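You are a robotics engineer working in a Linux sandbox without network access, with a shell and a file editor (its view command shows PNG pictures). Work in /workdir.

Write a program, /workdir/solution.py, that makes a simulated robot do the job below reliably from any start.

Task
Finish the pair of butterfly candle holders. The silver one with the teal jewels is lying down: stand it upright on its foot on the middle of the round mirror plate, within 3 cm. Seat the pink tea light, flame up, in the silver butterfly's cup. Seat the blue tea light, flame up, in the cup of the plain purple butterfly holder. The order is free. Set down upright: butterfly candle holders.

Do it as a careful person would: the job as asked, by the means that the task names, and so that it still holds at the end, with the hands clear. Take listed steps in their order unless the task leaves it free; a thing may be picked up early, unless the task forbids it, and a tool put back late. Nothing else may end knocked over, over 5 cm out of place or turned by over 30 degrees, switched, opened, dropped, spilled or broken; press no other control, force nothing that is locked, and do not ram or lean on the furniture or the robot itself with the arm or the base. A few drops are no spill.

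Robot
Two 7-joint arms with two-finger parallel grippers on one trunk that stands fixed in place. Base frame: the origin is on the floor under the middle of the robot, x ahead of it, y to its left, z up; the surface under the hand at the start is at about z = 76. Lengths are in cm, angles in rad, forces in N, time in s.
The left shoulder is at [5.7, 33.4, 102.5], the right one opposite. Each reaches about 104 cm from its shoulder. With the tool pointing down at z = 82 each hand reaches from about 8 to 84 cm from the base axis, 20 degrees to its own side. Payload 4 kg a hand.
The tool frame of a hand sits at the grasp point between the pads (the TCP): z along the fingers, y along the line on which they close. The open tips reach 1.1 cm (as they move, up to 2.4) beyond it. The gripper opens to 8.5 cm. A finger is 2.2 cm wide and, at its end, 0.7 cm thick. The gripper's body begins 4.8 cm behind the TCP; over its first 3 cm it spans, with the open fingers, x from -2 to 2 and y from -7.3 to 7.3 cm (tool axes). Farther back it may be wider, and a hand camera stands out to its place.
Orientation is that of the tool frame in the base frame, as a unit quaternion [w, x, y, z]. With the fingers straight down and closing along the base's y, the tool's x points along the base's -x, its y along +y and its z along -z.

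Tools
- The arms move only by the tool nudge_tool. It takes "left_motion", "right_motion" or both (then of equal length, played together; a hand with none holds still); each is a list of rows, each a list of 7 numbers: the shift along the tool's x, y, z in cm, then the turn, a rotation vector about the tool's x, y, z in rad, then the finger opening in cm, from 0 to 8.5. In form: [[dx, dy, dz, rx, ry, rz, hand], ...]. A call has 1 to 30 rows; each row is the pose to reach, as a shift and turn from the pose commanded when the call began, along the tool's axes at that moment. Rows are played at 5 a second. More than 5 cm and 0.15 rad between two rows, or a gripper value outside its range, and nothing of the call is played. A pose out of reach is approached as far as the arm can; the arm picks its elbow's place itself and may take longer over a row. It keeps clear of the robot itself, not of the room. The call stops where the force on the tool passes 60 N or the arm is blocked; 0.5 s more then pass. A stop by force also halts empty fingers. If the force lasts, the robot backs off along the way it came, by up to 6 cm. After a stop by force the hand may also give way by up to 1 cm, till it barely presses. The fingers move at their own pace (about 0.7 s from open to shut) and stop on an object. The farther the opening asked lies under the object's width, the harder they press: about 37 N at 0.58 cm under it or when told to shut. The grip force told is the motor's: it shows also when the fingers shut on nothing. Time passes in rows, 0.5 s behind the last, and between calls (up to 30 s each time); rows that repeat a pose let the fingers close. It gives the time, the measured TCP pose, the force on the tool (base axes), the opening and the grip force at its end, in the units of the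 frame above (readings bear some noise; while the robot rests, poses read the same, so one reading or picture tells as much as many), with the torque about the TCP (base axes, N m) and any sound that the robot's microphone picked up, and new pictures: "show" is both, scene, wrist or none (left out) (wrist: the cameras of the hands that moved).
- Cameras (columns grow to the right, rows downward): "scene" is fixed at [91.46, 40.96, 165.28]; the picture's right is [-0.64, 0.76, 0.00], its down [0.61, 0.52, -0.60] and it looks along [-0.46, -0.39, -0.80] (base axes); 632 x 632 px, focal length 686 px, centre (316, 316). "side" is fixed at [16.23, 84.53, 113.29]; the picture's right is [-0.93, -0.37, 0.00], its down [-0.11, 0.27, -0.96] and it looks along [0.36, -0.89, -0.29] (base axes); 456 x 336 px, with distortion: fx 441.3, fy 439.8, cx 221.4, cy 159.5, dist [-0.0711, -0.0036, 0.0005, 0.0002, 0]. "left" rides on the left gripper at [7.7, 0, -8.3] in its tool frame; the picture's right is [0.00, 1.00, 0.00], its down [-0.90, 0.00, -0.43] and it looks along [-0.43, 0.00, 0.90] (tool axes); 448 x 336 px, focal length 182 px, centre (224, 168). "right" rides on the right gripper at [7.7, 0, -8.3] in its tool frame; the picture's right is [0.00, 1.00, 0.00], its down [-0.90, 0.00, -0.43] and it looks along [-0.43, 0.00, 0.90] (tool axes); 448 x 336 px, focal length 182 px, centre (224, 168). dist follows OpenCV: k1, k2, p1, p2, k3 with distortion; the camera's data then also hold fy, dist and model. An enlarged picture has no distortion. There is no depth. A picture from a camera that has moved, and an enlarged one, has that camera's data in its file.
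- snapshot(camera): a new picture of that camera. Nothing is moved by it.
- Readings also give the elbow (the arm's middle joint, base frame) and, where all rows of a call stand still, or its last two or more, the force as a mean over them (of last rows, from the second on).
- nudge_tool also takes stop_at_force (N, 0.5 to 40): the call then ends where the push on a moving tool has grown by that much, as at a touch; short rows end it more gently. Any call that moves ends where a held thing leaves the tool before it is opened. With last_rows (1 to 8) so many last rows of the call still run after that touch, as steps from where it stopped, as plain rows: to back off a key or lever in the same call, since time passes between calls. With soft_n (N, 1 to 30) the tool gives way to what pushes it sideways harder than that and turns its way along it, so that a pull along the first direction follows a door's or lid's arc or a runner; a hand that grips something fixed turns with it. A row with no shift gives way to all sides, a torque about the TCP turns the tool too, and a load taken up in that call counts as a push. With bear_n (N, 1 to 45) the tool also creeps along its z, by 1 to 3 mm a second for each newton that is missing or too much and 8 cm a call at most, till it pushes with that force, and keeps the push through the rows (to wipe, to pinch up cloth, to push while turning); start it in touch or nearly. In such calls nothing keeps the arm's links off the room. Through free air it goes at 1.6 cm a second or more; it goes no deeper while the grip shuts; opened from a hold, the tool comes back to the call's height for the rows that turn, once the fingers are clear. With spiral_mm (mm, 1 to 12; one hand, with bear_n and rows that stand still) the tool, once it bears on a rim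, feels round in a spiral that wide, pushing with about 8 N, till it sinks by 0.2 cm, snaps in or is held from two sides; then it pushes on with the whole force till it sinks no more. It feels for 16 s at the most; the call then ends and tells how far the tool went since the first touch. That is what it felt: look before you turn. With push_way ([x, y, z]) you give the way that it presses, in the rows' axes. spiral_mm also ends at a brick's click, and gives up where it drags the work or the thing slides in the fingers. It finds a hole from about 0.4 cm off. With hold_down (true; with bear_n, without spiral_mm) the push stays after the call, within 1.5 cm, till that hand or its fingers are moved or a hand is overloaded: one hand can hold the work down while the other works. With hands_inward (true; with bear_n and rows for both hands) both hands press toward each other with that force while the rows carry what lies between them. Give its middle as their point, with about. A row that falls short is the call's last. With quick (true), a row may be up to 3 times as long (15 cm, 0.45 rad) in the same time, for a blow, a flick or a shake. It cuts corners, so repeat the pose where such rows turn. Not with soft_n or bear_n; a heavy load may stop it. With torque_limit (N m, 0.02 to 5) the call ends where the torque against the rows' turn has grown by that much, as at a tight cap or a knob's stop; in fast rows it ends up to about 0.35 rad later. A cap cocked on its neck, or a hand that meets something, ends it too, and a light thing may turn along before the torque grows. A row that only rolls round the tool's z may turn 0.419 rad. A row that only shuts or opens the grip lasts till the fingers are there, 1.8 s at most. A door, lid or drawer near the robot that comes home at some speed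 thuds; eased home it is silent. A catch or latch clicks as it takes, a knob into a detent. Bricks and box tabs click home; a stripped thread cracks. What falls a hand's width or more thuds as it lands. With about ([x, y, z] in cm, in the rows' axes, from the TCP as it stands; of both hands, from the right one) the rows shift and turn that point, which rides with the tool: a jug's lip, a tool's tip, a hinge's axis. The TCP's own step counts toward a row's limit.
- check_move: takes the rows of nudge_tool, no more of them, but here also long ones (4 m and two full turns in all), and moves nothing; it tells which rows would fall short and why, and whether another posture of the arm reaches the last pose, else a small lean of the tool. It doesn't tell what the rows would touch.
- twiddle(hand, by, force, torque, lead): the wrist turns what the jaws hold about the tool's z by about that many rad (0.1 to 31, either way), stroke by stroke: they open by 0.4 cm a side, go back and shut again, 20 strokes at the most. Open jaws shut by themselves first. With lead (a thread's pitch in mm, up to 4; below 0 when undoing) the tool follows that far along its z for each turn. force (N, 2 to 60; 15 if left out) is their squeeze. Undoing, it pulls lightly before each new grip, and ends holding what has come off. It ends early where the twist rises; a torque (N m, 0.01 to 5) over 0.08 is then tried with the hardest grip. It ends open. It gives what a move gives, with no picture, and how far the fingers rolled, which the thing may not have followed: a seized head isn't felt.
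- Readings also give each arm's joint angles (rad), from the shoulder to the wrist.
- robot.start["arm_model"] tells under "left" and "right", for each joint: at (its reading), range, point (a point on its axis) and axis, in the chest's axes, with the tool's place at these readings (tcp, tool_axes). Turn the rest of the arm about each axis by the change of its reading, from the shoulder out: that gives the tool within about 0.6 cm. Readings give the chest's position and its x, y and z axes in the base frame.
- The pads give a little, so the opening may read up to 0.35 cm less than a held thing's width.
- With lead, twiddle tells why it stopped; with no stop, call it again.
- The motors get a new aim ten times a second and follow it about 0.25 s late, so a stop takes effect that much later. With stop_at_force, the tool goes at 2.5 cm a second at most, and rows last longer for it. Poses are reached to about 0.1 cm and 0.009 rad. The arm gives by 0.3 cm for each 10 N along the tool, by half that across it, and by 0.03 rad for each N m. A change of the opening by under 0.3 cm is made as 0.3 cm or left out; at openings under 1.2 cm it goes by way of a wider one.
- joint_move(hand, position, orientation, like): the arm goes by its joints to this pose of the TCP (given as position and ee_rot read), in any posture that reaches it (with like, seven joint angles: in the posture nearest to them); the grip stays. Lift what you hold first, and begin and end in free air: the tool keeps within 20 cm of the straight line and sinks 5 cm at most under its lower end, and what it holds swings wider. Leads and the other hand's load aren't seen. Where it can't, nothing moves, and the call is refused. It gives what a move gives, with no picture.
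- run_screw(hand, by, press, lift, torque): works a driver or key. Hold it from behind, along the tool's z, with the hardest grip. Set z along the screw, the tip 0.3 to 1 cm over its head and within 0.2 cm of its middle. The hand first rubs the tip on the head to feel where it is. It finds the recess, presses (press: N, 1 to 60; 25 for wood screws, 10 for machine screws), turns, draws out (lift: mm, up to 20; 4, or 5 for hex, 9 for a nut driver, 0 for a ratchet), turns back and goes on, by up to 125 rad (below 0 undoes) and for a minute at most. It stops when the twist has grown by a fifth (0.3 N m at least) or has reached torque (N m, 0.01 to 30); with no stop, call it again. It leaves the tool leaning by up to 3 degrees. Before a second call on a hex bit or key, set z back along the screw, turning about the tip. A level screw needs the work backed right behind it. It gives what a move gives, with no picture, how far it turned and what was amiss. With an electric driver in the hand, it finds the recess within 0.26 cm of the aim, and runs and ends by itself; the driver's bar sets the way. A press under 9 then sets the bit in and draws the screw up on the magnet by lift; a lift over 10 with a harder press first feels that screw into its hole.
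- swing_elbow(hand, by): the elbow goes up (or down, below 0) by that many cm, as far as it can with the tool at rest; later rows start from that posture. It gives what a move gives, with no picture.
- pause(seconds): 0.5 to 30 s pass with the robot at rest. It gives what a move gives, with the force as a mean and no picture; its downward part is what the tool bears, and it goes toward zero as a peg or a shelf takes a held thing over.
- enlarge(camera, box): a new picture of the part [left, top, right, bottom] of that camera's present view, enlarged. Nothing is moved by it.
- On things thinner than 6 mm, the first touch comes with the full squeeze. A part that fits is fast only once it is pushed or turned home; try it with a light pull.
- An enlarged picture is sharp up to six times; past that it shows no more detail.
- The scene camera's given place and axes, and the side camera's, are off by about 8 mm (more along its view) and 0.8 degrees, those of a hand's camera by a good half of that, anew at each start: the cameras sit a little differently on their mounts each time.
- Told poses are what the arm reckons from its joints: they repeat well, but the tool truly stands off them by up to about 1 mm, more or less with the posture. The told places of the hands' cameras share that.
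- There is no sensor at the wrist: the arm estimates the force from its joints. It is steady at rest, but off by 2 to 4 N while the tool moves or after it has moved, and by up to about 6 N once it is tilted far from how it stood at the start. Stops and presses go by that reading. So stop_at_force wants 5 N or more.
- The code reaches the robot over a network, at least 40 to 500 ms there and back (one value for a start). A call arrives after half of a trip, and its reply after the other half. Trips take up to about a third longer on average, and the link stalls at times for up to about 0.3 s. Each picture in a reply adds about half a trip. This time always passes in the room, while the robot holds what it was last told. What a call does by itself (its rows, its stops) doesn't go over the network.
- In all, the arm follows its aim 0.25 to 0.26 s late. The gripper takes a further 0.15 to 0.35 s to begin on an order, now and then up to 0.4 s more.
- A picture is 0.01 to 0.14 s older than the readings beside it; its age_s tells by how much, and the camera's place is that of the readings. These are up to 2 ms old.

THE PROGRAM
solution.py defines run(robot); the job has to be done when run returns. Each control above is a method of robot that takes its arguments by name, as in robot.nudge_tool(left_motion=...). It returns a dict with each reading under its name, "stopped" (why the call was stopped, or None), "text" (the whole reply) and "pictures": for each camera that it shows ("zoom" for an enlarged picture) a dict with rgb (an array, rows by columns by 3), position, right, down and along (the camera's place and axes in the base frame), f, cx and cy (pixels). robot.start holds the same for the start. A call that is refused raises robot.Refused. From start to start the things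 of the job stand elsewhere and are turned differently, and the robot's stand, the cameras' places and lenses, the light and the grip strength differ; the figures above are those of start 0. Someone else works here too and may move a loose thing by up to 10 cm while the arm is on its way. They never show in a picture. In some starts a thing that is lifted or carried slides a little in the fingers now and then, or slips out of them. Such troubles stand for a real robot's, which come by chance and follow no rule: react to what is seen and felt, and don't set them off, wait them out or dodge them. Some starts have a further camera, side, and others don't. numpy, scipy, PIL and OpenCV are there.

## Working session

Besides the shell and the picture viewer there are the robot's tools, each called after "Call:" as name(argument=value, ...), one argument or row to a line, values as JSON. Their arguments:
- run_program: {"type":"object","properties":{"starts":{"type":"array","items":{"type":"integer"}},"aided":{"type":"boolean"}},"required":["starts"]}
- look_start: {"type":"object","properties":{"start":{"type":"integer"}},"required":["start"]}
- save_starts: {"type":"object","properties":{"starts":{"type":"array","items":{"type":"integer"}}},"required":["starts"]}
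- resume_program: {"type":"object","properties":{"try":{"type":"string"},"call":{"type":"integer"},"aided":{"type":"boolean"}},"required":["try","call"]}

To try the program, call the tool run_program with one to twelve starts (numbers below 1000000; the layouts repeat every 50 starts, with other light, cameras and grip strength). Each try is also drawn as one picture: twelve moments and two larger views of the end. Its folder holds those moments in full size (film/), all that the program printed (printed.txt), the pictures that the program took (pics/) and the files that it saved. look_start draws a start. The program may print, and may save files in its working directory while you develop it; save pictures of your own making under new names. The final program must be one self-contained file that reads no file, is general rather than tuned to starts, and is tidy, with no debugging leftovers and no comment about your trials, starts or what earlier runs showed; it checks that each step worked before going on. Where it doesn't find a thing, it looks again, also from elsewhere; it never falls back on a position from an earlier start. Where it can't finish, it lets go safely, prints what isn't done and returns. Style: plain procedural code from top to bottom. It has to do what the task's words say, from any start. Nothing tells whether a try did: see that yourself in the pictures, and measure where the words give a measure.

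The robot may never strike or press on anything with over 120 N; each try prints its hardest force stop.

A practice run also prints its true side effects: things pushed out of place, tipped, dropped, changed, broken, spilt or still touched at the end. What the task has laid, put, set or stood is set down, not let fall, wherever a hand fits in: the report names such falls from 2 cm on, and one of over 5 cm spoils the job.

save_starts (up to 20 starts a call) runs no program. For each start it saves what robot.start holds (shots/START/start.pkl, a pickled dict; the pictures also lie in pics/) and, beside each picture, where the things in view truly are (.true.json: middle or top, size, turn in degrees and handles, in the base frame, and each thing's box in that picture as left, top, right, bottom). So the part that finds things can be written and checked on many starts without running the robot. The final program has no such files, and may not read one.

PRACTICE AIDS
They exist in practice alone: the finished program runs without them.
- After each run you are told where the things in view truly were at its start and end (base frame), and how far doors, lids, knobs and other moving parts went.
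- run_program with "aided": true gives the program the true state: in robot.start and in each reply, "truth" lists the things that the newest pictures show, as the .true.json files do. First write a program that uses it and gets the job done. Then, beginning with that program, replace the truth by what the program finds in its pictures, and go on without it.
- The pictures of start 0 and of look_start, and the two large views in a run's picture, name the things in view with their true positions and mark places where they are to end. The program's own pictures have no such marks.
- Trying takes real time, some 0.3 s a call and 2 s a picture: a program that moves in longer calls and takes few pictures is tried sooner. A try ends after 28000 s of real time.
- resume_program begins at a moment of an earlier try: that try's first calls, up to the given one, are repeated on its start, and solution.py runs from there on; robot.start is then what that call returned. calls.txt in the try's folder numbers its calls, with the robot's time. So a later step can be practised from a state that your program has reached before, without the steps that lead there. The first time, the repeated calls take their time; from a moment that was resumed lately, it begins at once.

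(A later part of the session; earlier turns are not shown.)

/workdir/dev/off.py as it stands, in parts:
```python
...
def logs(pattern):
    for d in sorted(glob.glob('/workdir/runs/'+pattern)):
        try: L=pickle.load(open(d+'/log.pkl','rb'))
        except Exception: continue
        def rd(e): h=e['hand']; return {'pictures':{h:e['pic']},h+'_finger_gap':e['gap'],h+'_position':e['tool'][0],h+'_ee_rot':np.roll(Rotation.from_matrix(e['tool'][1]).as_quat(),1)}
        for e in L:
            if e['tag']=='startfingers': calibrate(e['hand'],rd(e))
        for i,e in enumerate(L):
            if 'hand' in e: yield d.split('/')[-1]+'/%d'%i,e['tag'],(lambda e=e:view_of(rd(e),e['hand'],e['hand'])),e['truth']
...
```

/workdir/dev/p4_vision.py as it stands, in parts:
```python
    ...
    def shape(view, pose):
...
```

Call:
run_program(
  starts=[31021,32122,33224,34325,35426,36527,37628,38729,39831,40933,41044,42149],
)

```text
start 31021: the program ran to its end; ended at 389 s after 194 calls; force stops 0; side effects: none; picture: runs/037_start31021/film.png
truly, at the start (base frame, cm): jewelled butterfly candle holder middle [72.9, 10.3, 77.8], turned 154.0 degrees; mirror candle plate top [49.4, 5.1, 76.3], turned 62.0 degrees; pink battery tea light middle [39.1, 19.4, 77.8], turned 101.0 degrees; tea light cup top [75.1, 14.7, 79.0], turned 154.0 degrees; blue battery tea light middle [38.8, 46.3, 77.8], turned -104.0 degrees; plain holder cup top [39.9, -40.9, 76.4], turned 109.0 degrees; mirror candle plate middle [49.4, 5.1, 76.1], turned 62.0 degrees; seven-stone rhinestone strip middle [64.0, 39.1, 76.1], turned -86.0 degrees; seven-stone rhinestone strip middle [66.0, 39.3, 76.1], turned -86.0 degrees; tweezers leg middle [67.0, 28.3, 76.4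], turned to -0.0 degrees (shut 0.0, open 4.0); tweezers middle [67.7, 27.9, 76.5], turned 7.0 degrees; wax gem picker middle [69.0, 31.5, 76.3], turned -4.0 degrees; seven-stone rhinestone strip middle [68.0, 39.4, 76.1], turned -86.0 degrees; spare rhinestone sheet middle [69.0, 39.5, 76.0], turned -86.0 degrees; hot glue stick middle [66.7, -12.3, 76.5], turned 123.0 degrees; seven-stone rhinestone strip middle [70.0, 39.6, 76.1], turned -86.0 degrees
truly, at the end (base frame, cm): jewelled butterfly candle holder middle [49.2, 5.2, 81.7], turned -120.0 degrees; mirror candle plate top [49.4, 5.1, 76.3], turned 62.0 degrees; pink battery tea light middle [49.9, 4.8, 78.5], turned 101.0 degrees; tea light cup top [49.9, 4.8, 76.7], turned -120.0 degrees; blue battery tea light middle [39.9, -40.8, 78.2], turned -92.0 degrees; plain holder cup top [39.9, -40.9, 76.4], turned 109.0 degrees; lamp arm middle [82.9, -36.1, 117.2], turned to 0.0 degrees (shut -60.0, open 60.0); glue gun switch middle [68.9, -28.6, 89.3], slid to 0.0 (shut 0.0, open 0.7); hot glue stick middle [66.9, -29.0, 87.3], turned 10.0 degrees; glue gun trigger middle [70.8, -28.3, 83.8], slid to -0.0 (shut 0.0, open 0.8); cordless glue gun middle [72.6, -28.0, 82.5], turned 10.0 degrees
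truly, parts that move: tweezers leg turns from 0 (shut) to 4 (open) degrees: -0 at the start, -0 to -0 on the way, -0 at the end; glue gun switch slides from 0 (shut) to 7 (open) mm: 0 at the start, 0 to 0 on the way, 0 at the end; glue gun trigger slides from 0 (shut) to 8 (open) mm: -0 at the start, -0 to -0 on the way, -0 at the end; lamp arm turns from -60 (shut) to 60 (open) degrees: 0 at the start, 0 to 0 on the way, 0 at the end
Done: the silver holder stands on the mirror and both tea lights are seated.

start 32122: the program ran to its end; ended at 241 s after 145 calls; force stops 0; side effects: none; picture: runs/037_start32122/film.png
truly, at the start (base frame, cm): jewelled butterfly candle holder middle [72.9, 0.3, 77.8], turned 154.0 degrees; mirror candle plate top [52.5, 4.4, 76.3], turned -47.0 degrees; pink battery tea light middle [55.8, 27.5, 77.8], turned 29.0 degrees; tea light cup top [75.1, 4.7, 79.0], turned 154.0 degrees; blue battery tea light middle [39.1, 8.3, 77.8], turned 148.0 degrees; plain holder cup top [42.6, -31.4, 76.4], turned 12.0 degrees; plain butterfly candle holder middle [42.7, -32.2, 81.4], turned 4.0 degrees; glue gun switch middle [68.9, -38.6, 89.3], slid to 0.0 (shut 0.0, open 0.7); hot glue stick middle [66.7, -22.3, 76.5], turned 123.0 degrees; hot glue stick middle [66.9, -39.0, 87.3], turned 10.0 degrees; hot glue stick middle [67.7, -21.6, 76.5], turned 128.0 degrees; glue gun trigger middle [70.8, -38.3, 83.8], slid to -0.0 (shut 0.0, open 0.8); mirror candle plate middle [52.5, 4.4, 76.1], turned -47.0 degrees; cordless glue gun middle [72.6, -38.0, 82.5], turned 10.0 degrees; silicone glue mat middle [71.7, -34.4, 76.1], turned -88.0 degrees; three-stone rhinestone strip middle [65.5, 5.2, 76.1],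 turned -144.0 degrees
truly, at the end (base frame, cm): jewelled butterfly candle holder middle [52.8, 4.6, 81.7], turned -135.0 degrees; mirror candle plate top [52.5, 4.4, 76.3], turned -47.0 degrees; pink battery tea light middle [53.5, 4.0, 78.5], turned 33.0 degrees; tea light cup top [53.4, 4.0, 76.7], turned -135.0 degrees; blue battery tea light middle [42.6, -31.4, 78.2], turned 149.0 degrees; plain holder cup top [42.6, -31.4, 76.4], turned 12.0 degrees; lamp arm middle [82.9, -46.1, 117.2], turned to 0.0 degrees (shut -60.0, open 60.0); hot glue stick middle [66.9, -39.0, 87.3], turned 10.0 degrees; glue gun trigger middle [70.8, -38.3, 83.8], slid to -0.0 (shut 0.0, open 0.8)
truly, parts that move: glue gun switch slides from 0 (shut) to 7 (open) mm: 0 at the start, 0 to 0 on the way, 0 at the end; glue gun trigger slides from 0 (shut) to 8 (open) mm: -0 at the start, -0 to -0 on the way, -0 at the end; tweezers leg turns from 0 (shut) to 4 (open) degrees: -0 at the start, -0 to -0 on the way, -0 at the end; lamp arm turns from -60 (shut) to 60 (open) degrees: 0 at the start, 0 to 0 on the way, 0 at the end
Done: the silver holder stands on the mirror and both tea lights are seated.

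start 33224: the program ran to its end; ended at 314 s after 146 calls; force stops 0; side effects: none; picture: runs/037_start33224/film.png
truly, at the start (base frame, cm): jewelled butterfly candle holder middle [72.9, 10.3, 77.8], turned 154.0 degrees; mirror candle plate top [52.8, 1.9, 76.3], turned 82.0 degrees; pink battery tea light middle [54.9, 15.9, 77.8], turned 80.0 degrees; tea light cup top [75.1, 14.7, 79.0], turned 154.0 degrees; blue battery tea light middle [43.8, 49.8, 77.8], turned -78.0 degrees; plain holder cup top [49.5, -25.3, 76.4], turned 38.0 degrees; plain butterfly candle holder middle [49.9, -26.0, 81.4], turned 30.0 degrees; glue gun switch middle [68.9, -28.6, 89.3], slid to 0.0 (shut 0.0, open 0.7); hot glue stick middle [66.9, -29.0, 87.3], turned 10.0 degrees; mirror candle plate middle [52.8, 1.9, 76.1], turned 82.0 degrees; seven-stone rhinestone strip middle [64.0, 39.1, 76.1], turned -86.0 degrees; tweezers leg middle [67.0, 28.3, 76.4], turned to -0.0 degrees (shut 0.0, open 4.0); tweezers middle [67.7, 27.9, 76.5], turned 7.0 degrees; hot glue stick middle [66.7, -12.3, 76.5], turned 123.0 degrees; seven-stone rhinestone strip middle [66.0, 39.3, 76.1], turned -86.0 degrees; wax gem picker middle [69.0, 31.5, 76.3], turned -4.0 degrees
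truly, at the end (base frame, cm): jewelled butterfly candle holder middle [53.0, 1.9, 81.7], turned -135.0 degrees; mirror candle plate top [52.8, 1.9, 76.3], turned 82.0 degrees; pink battery tea light middle [53.5, 1.4, 78.5], turned 56.0 degrees; tea light cup top [53.6, 1.4, 76.7], turned -135.0 degrees; blue battery tea light middle [49.5, -25.3, 78.2], turned -71.0 degrees; plain holder cup top [49.5, -25.3, 76.4], turned 38.0 degrees; lamp arm middle [82.9, -36.1, 117.2], turned to 0.0 degrees (shut -60.0, open 60.0); glue gun switch middle [68.9, -28.6, 89.3], slid to 0.0 (shut 0.0, open 0.7); hot glue stick middle [66.9, -29.0, 87.3], turned 10.0 degrees; glue gun trigger middle [70.8, -28.3, 83.8], slid to -0.0 (shut 0.0, open 0.8); cordless glue gun middle [72.6, -28.0, 82.5], turned 10.0 degrees; plain butterfly candle holder middle [49.9, -26.0, 81.4], turned 30.0 degrees
truly, parts that move: glue gun switch slides from 0 (shut) to 7 (open) mm: 0 at the start, 0 to 0 on the way, 0 at the end; tweezers leg turns from 0 (shut) to 4 (open) degrees: -0 at the start, -0 to -0 on the way, -0 at the end; glue gun trigger slides from 0 (shut) to 8 (open) mm: -0 at the start, -0 to -0 on the way, -0 at the end; lamp arm turns from -60 (shut) to 60 (open) degrees: 0 at the start, 0 to 0 on the way, 0 at the end
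Done: the silver holder stands on the mirror and both tea lights are seated.

start 34325: the program ran to its end; ended at 388 s after 181 calls; force stops 0; side effects: none; picture: runs/037_start34325/film.png
truly, at the start (base frame, cm): jewelled butterfly candle holder middle [77.9, 0.3, 77.8], turned 154.0 degrees; mirror candle plate top [46.8, -8.6, 76.3], turned -164.0 degrees; pink battery tea light middle [42.2, 4.1, 77.8], turned 98.0 degrees; tea light cup top [80.1, 4.7, 79.0], turned 154.0 degrees; blue battery tea light middle [46.2, 23.1, 77.8], turned -42.0 degrees; plain holder cup top [50.0, -42.5, 76.4], turned 5.0 degrees; mirror candle plate middle [46.8, -8.6, 76.1], turned -164.0 degrees; tweezers leg middle [72.0, 18.4, 76.4], turned to -0.0 degrees (shut 0.0, open 4.0); tweezers middle [72.7, 17.9, 76.5], turned 7.0 degrees; wax gem picker middle [74.0, 21.5, 76.3], turned -4.0 degrees; three-stone rhinestone strip middle [72.2, 11.2, 76.1], turned 121.0 degrees; three-stone rhinestone strip middle [72.6, 11.6, 76.1], turned 105.0 degrees; three-stone rhinestone strip middle [73.1, 11.8, 76.1], turned 108.0 degrees; three-stone rhinestone strip middle [72.5, 9.8, 76.1], turned 112.0 degrees; three-stone rhinestone strip middle [73.1, 10.1, 76.1], turned 109.0 degrees; three-stone rhinestone strip middle [70.5, 5.2, 76.1], turned -144.0 degrees
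truly, at the end (base frame, cm): jewelled butterfly candle holder middle [46.8, -8.4, 81.7], turned 30.0 degrees; mirror candle plate top [46.8, -8.6, 76.3], turned -164.0 degrees; pink battery tea light middle [46.3, -7.6, 78.5], turned 99.0 degrees; tea light cup top [46.4, -7.7, 76.7], turned 30.0 degrees; blue battery tea light middle [50.0, -42.4, 78.2], turned -172.0 degrees; plain holder cup top [50.0, -42.5, 76.4], turned 5.0 degrees; lamp arm middle [87.9, -46.1, 117.2], turned to 0.0 degrees (shut -60.0, open 60.0); glue gun switch middle [73.9, -38.6, 89.3], slid to 0.0 (shut 0.0, open 0.7); hot glue stick middle [71.9, -39.0, 87.3], turned 10.0 degrees
truly, parts that move: tweezers leg turns from 0 (shut) to 4 (open) degrees: -0 at the start, -0 to -0 on the way, -0 at the end; glue gun switch slides from 0 (shut) to 7 (open) mm: 0 at the start, 0 to 0 on the way, 0 at the end; lamp arm turns from -60 (shut) to 60 (open) degrees: 0 at the start, 0 to 0 on the way, 0 at the end; glue gun trigger slides from 0 (shut) to 8 (open) mm: -0 at the start, -0 to -0 on the way, -0 at the end
Setback: the blue tea light is not where it was
Done: the silver holder stands on the mirror and both tea lights are seated.

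start 35426: the program ran to its end; ended at 259 s after 149 calls; force stops 0; side effects: none; picture: runs/037_start35426/film.png
truly, at the start (base frame, cm): jewelled butterfly candle holder middle [82.9, 0.3, 77.8], turned 154.0 degrees; mirror candle plate top [52.5, -5.9, 76.3], turned 9.0 degrees; pink battery tea light middle [68.5, 1.9, 77.8], turned -48.0 degrees; tea light cup top [85.1, 4.7, 79.0], turned 154.0 degrees; blue battery tea light middle [59.9, 12.8, 77.8], turned -6.0 degrees; plain holder cup top [61.3, -32.2, 76.4], turned 69.0 degrees; plain butterfly candle holder middle [62.0, -32.6, 81.4], turned 61.0 degrees; mirror candle plate middle [52.5, -5.9, 76.1], turned 9.0 degrees; hot glue stick middle [76.9, -39.0, 87.3], turned 10.0 degrees; glue gun switch middle [78.9, -38.6, 89.3], slid to 0.0 (shut 0.0, open 0.7); hot glue stick middle [76.7, -22.3, 76.5], turned 123.0 degrees; hot glue stick middle [77.7, -21.6, 76.5], turned 128.0 degrees; glue gun trigger middle [80.8, -38.3, 83.8], slid to -0.0 (shut 0.0, open 0.8); cordless glue gun middle [82.6, -38.0, 82.5], turned 10.0 degrees; tweezers leg middle [77.0, 18.3, 76.4], turned to -0.0 degrees (shut 0.0, open 4.0); tweezers middle [77.7, 17.9, 76.5], turned 7.0 degrees
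truly, at the end (base frame, cm): jewelled butterfly candle holder middle [52.9, -5.7, 81.7], turned -150.0 degrees; mirror candle plate top [52.5, -5.9, 76.3], turned 9.0 degrees; pink battery tea light middle [53.3, -6.5, 78.5], turned -25.0 degrees; tea light cup top [53.3, -6.4, 76.7], turned -150.0 degrees; blue battery tea light middle [61.3, -32.3, 78.2], turned -5.0 degrees; plain holder cup top [61.3, -32.2, 76.4], turned 69.0 degrees; glue gun switch middle [78.9, -38.6, 89.3], slid to 0.0 (shut 0.0, open 0.7); hot glue stick middle [76.9, -39.0, 87.3], turned 10.0 degrees
truly, parts that move: glue gun switch slides from 0 (shut) to 7 (open) mm: 0 at the start, 0 to 0 on the way, 0 at the end; glue gun trigger slides from 0 (shut) to 8 (open) mm: -0 at the start, -0 to -0 on the way, -0 at the end; tweezers leg turns from 0 (shut) to 4 (open) degrees: -0 at the start, -0 to -0 on the way, -0 at the end; lamp arm turns from -60 (shut) to 60 (open) degrees: 0 at the start, 0 to 0 on the way, 0 at the end
Done: the silver holder stands on the mirror and both tea lights are seated.

start 36527: the program ran to its end; ended at 443 s after 213 calls; force stops 0; side effects: none; picture: runs/037_start36527/film.png
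truly, at the start (base frame, cm): jewelled butterfly candle holder middle [82.9, 5.3, 77.8], turned 154.0 degrees; mirror candle plate top [59.2, 5.8, 76.3], turned -164.0 degrees; pink battery tea light middle [64.0, 33.4, 77.8], turned -66.0 degrees; tea light cup top [85.1, 9.7, 79.0], turned 154.0 degrees; blue battery tea light middle [67.5, 20.1, 77.8], turned 57.0 degrees; plain holder cup top [60.4, -38.4, 76.4], turned 128.0 degrees; plain butterfly candle holder middle [61.1, -38.0, 81.4], turned 120.0 degrees; hot glue stick middle [76.9, -34.0, 87.3], turned 10.0 degrees; glue gun switch middle [78.9, -33.6, 89.3], slid to 0.0 (shut 0.0, open 0.7); mirror candle plate middle [59.2, 5.8, 76.1], turned -164.0 degrees; hot glue stick middle [76.7, -17.3, 76.5], turned 123.0 degrees; seven-stone rhinestone strip middle [74.0, 34.1, 76.1], turned -86.0 degrees; hot glue stick middle [77.7, -16.6, 76.5], turned 128.0 degrees; glue gun trigger middle [80.8, -33.3, 83.8], slid to -0.0 (shut 0.0, open 0.8); cordless glue gun middle [82.6, -33.0, 82.5], turned 10.0 degrees; seven-stone rhinestone strip middle [76.0, 34.3, 76.1], turned -86.0 degrees
truly, at the end (base frame, cm): jewelled butterfly candle holder middle [59.3, 5.9, 81.7], turned -134.0 degrees; mirror candle plate top [59.2, 5.8, 76.3], turned -164.0 degrees; pink battery tea light middle [59.9, 5.3, 78.5], turned -102.0 degrees; tea light cup top [59.9, 5.4, 76.7], turned -134.0 degrees; blue battery tea light middle [60.3, -38.3, 78.2], turned 54.0 degrees; plain holder cup top [60.4, -38.4, 76.4], turned 128.0 degrees; glue gun switch middle [78.9, -33.6, 89.3], slid to 0.0 (shut 0.0, open 0.7); hot glue stick middle [76.9, -34.0, 87.3], turned 10.0 degrees; lamp arm middle [92.9, -41.1, 117.2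], turned to 0.0 degrees (shut -60.0, open 60.0)
truly, parts that move: glue gun switch slides from 0 (shut) to 7 (open) mm: 0 at the start, 0 to 0 on the way, 0 at the end; glue gun trigger slides from 0 (shut) to 8 (open) mm: -0 at the start, -0 to -0 on the way, -0 at the end; lamp arm turns from -60 (shut) to 60 (open) degrees: 0 at the start, 0 to 0 on the way, 0 at the end; tweezers leg turns from 0 (shut) to 4 (open) degrees: -0 at the start, -0 to -0 on the way, -0 at the end
Setback: the pink tea light is not where it was
Done: the silver holder stands on the mirror and both tea lights are seated.

start 37628: the program ran to its end; ended at 288 s after 151 calls; force stops 0; side effects: none; picture: runs/037_start37628/film.png
truly, at the start (base frame, cm): jewelled butterfly candle holder middle [72.9, 5.3, 77.8], turned 154.0 degrees; mirror candle plate top [42.5, -2.8, 76.3], turned -81.0 degrees; pink battery tea light middle [59.0, 9.2, 77.8], turned 108.0 degrees; tea light cup top [75.1, 9.7, 79.0], turned 154.0 degrees; blue battery tea light middle [40.9, 11.6, 77.8], turned 161.0 degrees; plain holder cup top [49.6, -38.9, 76.4], turned -140.0 degrees; glue gun switch middle [68.9, -33.6, 89.3], slid to 0.0 (shut 0.0, open 0.7); hot glue stick middle [66.9, -34.0, 87.3], turned 10.0 degrees; tweezers middle [67.7, 22.9, 76.5], turned 7.0 degrees; tweezers leg middle [67.0, 23.3, 76.4], turned to -0.0 degrees (shut 0.0, open 4.0); plain butterfly candle holder middle [49.2, -38.2, 81.4], turned -148.0 degrees; wax gem picker middle [69.0, 26.5, 76.3], turned -4.0 degrees; seven-stone rhinestone strip middle [64.0, 34.1, 76.1], turned -86.0 degrees; four-stone rhinestone strip middle [68.1, 13.0, 76.1], turned 106.0 degrees; four-stone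 rhinestone strip middle [68.6, 13.3, 76.1], turned 107.0 degrees; glue gun trigger middle [70.8, -33.3, 83.8], slid to -0.0 (shut 0.0, open 0.8)
truly, at the end (base frame, cm): jewelled butterfly candle holder middle [42.8, -3.0, 81.7], turned -150.0 degrees; mirror candle plate top [42.5, -2.8, 76.3], turned -81.0 degrees; pink battery tea light middle [43.3, -3.8, 78.5], turned 110.0 degrees; tea light cup top [43.2, -3.7, 76.7], turned -150.0 degrees; blue battery tea light middle [49.5, -39.0, 78.2], turned 166.0 degrees; plain holder cup top [49.6, -38.9, 76.4], turned -140.0 degrees; lamp arm middle [82.9, -41.1, 117.2], turned to 0.0 degrees (shut -60.0, open 60.0); glue gun switch middle [68.9, -33.6, 89.3], slid to 0.0 (shut 0.0, open 0.7); hot glue stick middle [66.9, -34.0, 87.3], turned 10.0 degrees; glue gun trigger middle [70.8, -33.3, 83.8], slid to -0.0 (shut 0.0, open 0.8); cordless glue gun middle [72.6, -33.0, 82.5], turned 10.0 degrees
truly, parts that move: glue gun switch slides from 0 (shut) to 7 (open) mm: 0 at the start, 0 to 0 on the way, 0 at the end; tweezers leg turns from 0 (shut) to 4 (open) degrees: -0 at the start, -0 to -0 on the way, -0 at the end; glue gun trigger slides from 0 (shut) to 8 (open) mm: -0 at the start, -0 to -0 on the way, -0 at the end; lamp arm turns from -60 (shut) to 60 (open) degrees: 0 at the start, 0 to 0 on the way, 0 at the end
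Done: the silver holder stands on the mirror and both tea lights are seated.

start 38729: the program ran to its end; ended at 382 s after 210 calls; force stops 0; side effects: none; picture: runs/037_start38729/film.png
truly, at the start (base frame, cm): jewelled butterfly candle holder middle [77.9, 0.3, 77.8], turned 154.0 degrees; mirror candle plate top [52.2, -13.6, 76.3], turned -123.0 degrees; pink battery tea light middle [62.3, 18.7, 77.8], turned 82.0 degrees; tea light cup top [80.1, 4.7, 79.0], turned 154.0 degrees; blue battery tea light middle [62.5, 29.1, 77.8], turned 60.0 degrees; plain holder cup top [47.6, -35.8, 76.4], turned -12.0 degrees; mirror candle plate middle [52.2, -13.6, 76.1], turned -123.0 degrees; plain butterfly candle holder middle [47.3, -36.5, 81.4], turned -20.0 degrees; hot glue stick middle [71.9, -39.0, 87.3], turned 10.0 degrees; hot glue stick middle [71.7, -22.3, 76.5], turned 123.0 degrees; seven-stone rhinestone strip middle [69.0, 29.1, 76.1], turned -86.0 degrees; tweezers leg middle [72.0, 18.3, 76.4], turned to -0.0 degrees (shut 0.0, open 4.0); tweezers middle [72.7, 17.9, 76.5], turned 7.0 degrees; hot glue stick middle [72.7, -21.6, 76.5], turned 128.0 degrees; seven-stone rhinestone strip middle [71.0, 29.3, 76.1], turned -86.0 degrees; wax gem picker middle [74.0, 21.5, 76.3], turned -4.0 degrees
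truly, at the end (base frame, cm): jewelled butterfly candle holder middle [52.3, -13.6, 81.7], turned -150.0 degrees; mirror candle plate top [52.2, -13.6, 76.3], turned -123.0 degrees; pink battery tea light middle [52.7, -14.4, 78.5], turned 142.0 degrees; tea light cup top [52.7, -14.3, 76.7], turned -150.0 degrees; blue battery tea light middle [47.5, -35.6, 78.2], turned 59.0 degrees; plain holder cup top [47.6, -35.8, 76.4], turned -12.0 degrees; lamp arm middle [87.9, -46.1, 117.2], turned to 0.0 degrees (shut -60.0, open 60.0); hot glue stick middle [71.9, -39.0, 87.3], turned 10.0 degrees
truly, parts that move: tweezers leg turns from 0 (shut) to 4 (open) degrees: -0 at the start, -0 to -0 on the way, -0 at the end; glue gun trigger slides from 0 (shut) to 8 (open) mm: -0 at the start, -0 to -0 on the way, -0 at the end; lamp arm turns from -60 (shut) to 60 (open) degrees: 0 at the start, 0 to 0 on the way, 0 at the end
Setback: the blue tea light is not where it was
Done: the silver holder stands on the mirror and both tea lights are seated.

start 39831: the program ran to its end; ended at 272 s after 154 calls; force stops 0; side effects: none; picture: runs/037_start39831/film.png
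truly, at the start (base frame, cm): jewelled butterfly candle holder middle [82.9, 5.3, 77.8], turned 154.0 degrees; mirror candle plate top [57.2, 0.4, 76.3], turned -171.0 degrees; pink battery tea light middle [61.6, 35.1, 77.8], turned -11.0 degrees; tea light cup top [85.1, 9.7, 79.0], turned 154.0 degrees; blue battery tea light middle [58.6, 25.5, 77.8], turned -53.0 degrees; plain holder cup top [57.1, -48.6, 76.4], turned 133.0 degrees; mirror candle plate middle [57.2, 0.4, 76.1], turned -171.0 degrees; hot glue stick middle [76.9, -34.0, 87.3], turned 10.0 degrees; glue gun switch middle [78.9, -33.6, 89.3], slid to 0.0 (shut 0.0, open 0.7); hot glue stick middle [76.7, -17.3, 76.5], turned 123.0 degrees; hot glue stick middle [77.7, -16.6, 76.5], turned 128.0 degrees; glue gun trigger middle [80.8, -33.3, 83.8], slid to -0.0 (shut 0.0, open 0.8); plain butterfly candle holder middle [57.8, -48.1, 81.4], turned 125.0 degrees; cordless glue gun middle [82.6, -33.0, 82.5], turned 10.0 degrees; silicone glue mat middle [81.7, -29.4, 76.1], turned -88.0 degrees; seven-stone rhinestone strip middle [74.0, 34.1, 76.1], turned -86.0 degrees
truly, at the end (base frame, cm): jewelled butterfly candle holder middle [57.1, 0.8, 81.7], turned -134.0 degrees; mirror candle plate top [57.2, 0.4, 76.3], turned -171.0 degrees; pink battery tea light middle [57.7, 0.2, 78.5], turned -31.0 degrees; tea light cup top [57.7, 0.2, 76.7], turned -134.0 degrees; blue battery tea light middle [57.1, -48.6, 78.2], turned -79.0 degrees; plain holder cup top [57.1, -48.6, 76.4], turned 133.0 degrees; glue gun switch middle [78.9, -33.6, 89.3], slid to 0.0 (shut 0.0, open 0.7); hot glue stick middle [76.9, -34.0, 87.3], turned 10.0 degrees; lamp arm middle [92.9, -41.1, 117.2], turned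 to 0.0 degrees (shut -60.0, open 60.0)
truly, parts that move: glue gun switch slides from 0 (shut) to 7 (open) mm: 0 at the start, 0 to 0 on the way, 0 at the end; glue gun trigger slides from 0 (shut) to 8 (open) mm: -0 at the start, -0 to -0 on the way, -0 at the end; lamp arm turns from -60 (shut) to 60 (open) degrees: 0 at the start, 0 to 0 on the way, 0 at the end; tweezers leg turns from 0 (shut) to 4 (open) degrees: -0 at the start, -0 to -0 on the way, -0 at the end
Done: the silver holder stands on the mirror and both tea lights are seated.

start 40933: the program ran to its end; ended at 348 s after 186 calls; force stops 0; side effects: none; picture: runs/037_start40933/film.png
truly, at the start (base frame, cm): jewelled butterfly candle holder middle [77.9, 5.3, 77.8], turned 154.0 degrees; mirror candle plate top [55.3, -0.2, 76.3], turned -57.0 degrees; pink battery tea light middle [57.4, 17.6, 77.8], turned -149.0 degrees; tea light cup top [80.1, 9.7, 79.0], turned 154.0 degrees; blue battery tea light middle [58.9, 45.9, 77.8], turned 175.0 degrees; plain holder cup top [60.4, -42.1, 76.4], turned 101.0 degrees; mirror candle plate middle [55.3, -0.2, 76.1], turned -57.0 degrees; tweezers leg middle [72.0, 23.3, 76.4], turned to -0.0 degrees (shut 0.0, open 4.0); tweezers middle [72.7, 22.9, 76.5], turned 7.0 degrees; hot glue stick middle [71.9, -34.0, 87.3], turned 10.0 degrees; wax gem picker middle [74.0, 26.5, 76.3], turned -4.0 degrees; hot glue stick middle [71.7, -17.3, 76.5], turned 123.0 degrees; hot glue stick middle [72.7, -16.6, 76.5], turned 128.0 degrees; spare rhinestone sheet middle [74.0, 34.5, 76.0], turned -86.0 degrees; large rhinestone sheet middle [76.5, 15.0, 76.0], turned -73.0 degrees; glue gun trigger middle [75.8, -33.3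, 83.8], slid to -0.0 (shut 0.0, open 0.8)
truly, at the end (base frame, cm): jewelled butterfly candle holder middle [55.2, -0.5, 81.7], turned -135.0 degrees; mirror candle plate top [55.3, -0.2, 76.3], turned -57.0 degrees; pink battery tea light middle [55.8, -1.1, 78.5], turned -168.0 degrees; tea light cup top [55.7, -1.1, 76.7], turned -135.0 degrees; blue battery tea light middle [60.4, -42.2, 78.2], turned 172.0 degrees; plain holder cup top [60.4, -42.2, 76.4], turned 101.0 degrees; lamp arm middle [87.9, -41.1, 117.2], turned to 0.0 degrees (shut -60.0, open 60.0); hot glue stick middle [71.9, -34.0, 87.3], turned 10.0 degrees
truly, parts that move: tweezers leg turns from 0 (shut) to 4 (open) degrees: -0 at the start, -0 to -0 on the way, -0 at the end; glue gun trigger slides from 0 (shut) to 8 (open) mm: -0 at the start, -0 to -0 on the way, -0 at the end; lamp arm turns from -60 (shut) to 60 (open) degrees: 0 at the start, 0 to 0 on the way, 0 at the end; kitchen scale tare button slides from 0 (shut) to 2 (open) mm: -0 at the start, -0 to -0 on the way, -0 at the end
Done: the silver holder stands on the mirror and both tea lights are seated.

start 41044: the program ran to its end; ended at 288 s after 147 calls; force stops 0; side effects: none; picture: runs/037_start41044/film.png
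truly, at the start (base frame, cm): jewelled butterfly candle holder middle [82.9, 5.3, 77.8], turned 154.0 degrees; mirror candle plate top [55.9, -1.3, 76.3], turned 142.0 degrees; pink battery tea light middle [66.7, 29.5, 77.8], turned 78.0 degrees; tea light cup top [85.1, 9.7, 79.0], turned 154.0 degrees; blue battery tea light middle [59.6, 18.5, 77.8], turned 42.0 degrees; plain holder cup top [54.7, -38.3, 76.4], turned -31.0 degrees; plain butterfly candle holder middle [54.2, -38.9, 81.4], turned -39.0 degrees; hot glue stick middle [76.9, -34.0, 87.3], turned 10.0 degrees; glue gun switch middle [78.9, -33.6, 89.3], slid to 0.0 (shut 0.0, open 0.7); mirror candle plate middle [55.9, -1.3, 76.1], turned 142.0 degrees; glue gun trigger middle [80.8, -33.3, 83.8], slid to -0.0 (shut 0.0, open 0.8); cordless glue gun middle [82.6, -33.0, 82.5], turned 10.0 degrees; hot glue stick middle [76.7, -17.3, 76.5], turned 123.0 degrees; hot glue stick middle [77.7, -16.6, 76.5], turned 128.0 degrees; silicone glue mat middle [81.7, -29.4, 76.1], turned -88.0 degrees; tweezers leg middle [77.0, 23.3, 76.4], turned to -0.0 degrees (shut 0.0, open 4.0)
truly, at the end (base frame, cm): jewelled butterfly candle holder middle [55.9, -1.3, 81.7], turned -150.0 degrees; mirror candle plate top [55.9, -1.3, 76.3], turned 142.0 degrees; pink battery tea light middle [56.3, -1.9, 78.5], turned 80.0 degrees; tea light cup top [56.3, -2.0, 76.7], turned -150.0 degrees; blue battery tea light middle [54.7, -38.2, 78.2], turned -88.0 degrees; plain holder cup top [54.7, -38.3, 76.4], turned -31.0 degrees; glue gun switch middle [78.9, -33.6, 89.3], slid to 0.0 (shut 0.0, open 0.7); hot glue stick middle [76.9, -34.0, 87.3], turned 10.0 degrees; lamp arm middle [92.9, -41.1, 117.2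], turned to 0.0 degrees (shut -60.0, open 60.0)
truly, parts that move: glue gun switch slides from 0 (shut) to 7 (open) mm: 0 at the start, 0 to 0 on the way, 0 at the end; glue gun trigger slides from 0 (shut) to 8 (open) mm: -0 at the start, -0 to -0 on the way, -0 at the end; tweezers leg turns from 0 (shut) to 4 (open) degrees: -0 at the start, -0 to -0 on the way, -0 at the end; lamp arm turns from -60 (shut) to 60 (open) degrees: 0 at the start, 0 to 0 on the way, 0 at the end
Done: the silver holder stands on the mirror and both tea lights are seated.

start 42149: the program ran to its end; ended at 317 s after 179 calls; force stops 0; side effects: none; picture: runs/037_start42149/film.png
truly, at the start (base frame, cm): jewelled butterfly candle holder middle [72.9, 5.3, 77.8], turned 154.0 degrees; mirror candle plate top [53.0, -3.1, 76.3], turned -148.0 degrees; pink battery tea light middle [42.7, 18.8, 77.8], turned -149.0 degrees; tea light cup top [75.1, 9.7, 79.0], turned 154.0 degrees; blue battery tea light middle [52.7, 34.7, 77.8], turned 47.0 degrees; plain holder cup top [44.7, -24.3, 76.4], turned 5.0 degrees; seven-stone rhinestone strip middle [64.0, 34.1, 76.1], turned -86.0 degrees; plain butterfly candle holder middle [44.7, -25.1, 81.4], turned -3.0 degrees; seven-stone rhinestone strip middle [66.0, 34.3, 76.1], turned -86.0 degrees; tweezers leg middle [67.0, 23.3, 76.4], turned to -0.0 degrees (shut 0.0, open 4.0); tweezers middle [67.7, 22.9, 76.5], turned 7.0 degrees; wax gem picker middle [69.0, 26.5, 76.3], turned -4.0 degrees; seven-stone rhinestone strip middle [68.0, 34.4, 76.1], turned -86.0 degrees; spare rhinestone sheet middle [69.0, 34.5, 76.0], turned -86.0 degrees; seven-stone rhinestone strip middle [70.0, 34.6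, 76.1], turned -86.0 degrees; mirror candle plate middle [53.0, -3.1, 76.1], turned -148.0 degrees
truly, at the end (base frame, cm): jewelled butterfly candle holder middle [53.0, -3.1, 81.7], turned -105.0 degrees; mirror candle plate top [53.0, -3.1, 76.3], turned -148.0 degrees; pink battery tea light middle [53.9, -3.2, 78.5], turned -161.0 degrees; tea light cup top [53.8, -3.3, 76.7], turned -105.0 degrees; blue battery tea light middle [44.7, -24.2, 78.2], turned 45.0 degrees; plain holder cup top [44.7, -24.3, 76.4], turned 5.0 degrees; lamp arm middle [82.9, -41.1, 117.2], turned to 0.0 degrees (shut -60.0, open 60.0); glue gun switch middle [68.9, -33.6, 89.3], slid to 0.0 (shut 0.0, open 0.7); hot glue stick middle [66.9, -34.0, 87.3], turned 10.0 degrees; glue gun trigger middle [70.8, -33.3, 83.8], slid to -0.0 (shut 0.0, open 0.8); cordless glue gun middle [72.6, -33.0, 82.5], turned 10.0 degrees; plain butterfly candle holder middle [44.7, -25.1, 81.4], turned -3.0 degrees
truly, parts that move: tweezers leg turns from 0 (shut) to 4 (open) degrees: -0 at the start, -0 to -0 on the way, -0 at the end; glue gun switch slides from 0 (shut) to 7 (open) mm: 0 at the start, 0 to 0 on the way, 0 at the end; glue gun trigger slides from 0 (shut) to 8 (open) mm: -0 at the start, -0 to -0 on the way, -0 at the end; lamp arm turns from -60 (shut) to 60 (open) degrees: 0 at the start, 0 to 0 on the way, 0 at the end; kitchen scale tare button slides from 0 (shut) to 2 (open) mm: -0 at the start, -0 to -0 on the way, -0 at the end
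Setback: the blue tea light is not where it was
Done: the silver holder stands on the mirror and both tea lights are seated.
```

```bash
cd /workdir/dev; cat > ends.py <<'E'
import sys,glob,cv2,numpy as np
ims=[]
for d in sorted(glob.glob('/workdir/runs/'+sys.argv[1])):
    im=cv2.imread(d+'/film.png')[600:1000,120:520]
    fs=sorted(glob.glob(d+'/film/*.png'))
    im=cv2.imread(fs[11]) if len(fs)>11 else im
    h,w=im.shape[:2]; im=cv2.resize(im[int(.35*h):int(.98*h),int(.3*w):int(.93*w)],(400,400),interpolation=cv2.INTER_CUBIC)
    cv2.putText(im,d.split('start')[-1],(4,22),0,0.7,(0,255,255),2); ims.append(im)
while len(ims)%4: ims.append(0*ims[0])
cv2.imwrite('b.png',np.vstack([np.hstack(ims[i:i+4]) for i in range(0,len(ims),4)]))
E
ls ../runs/037_start31021/film; python3 ends.py '037_*'
```

```text
00_0s.png
01_17s.png
02_34s.png
03_81s.png
04_97s.png
05_119s.png
06_151s.png
07_179s.png
08_215s.png
09_277s.png
10_331s.png
11_389s.png
```

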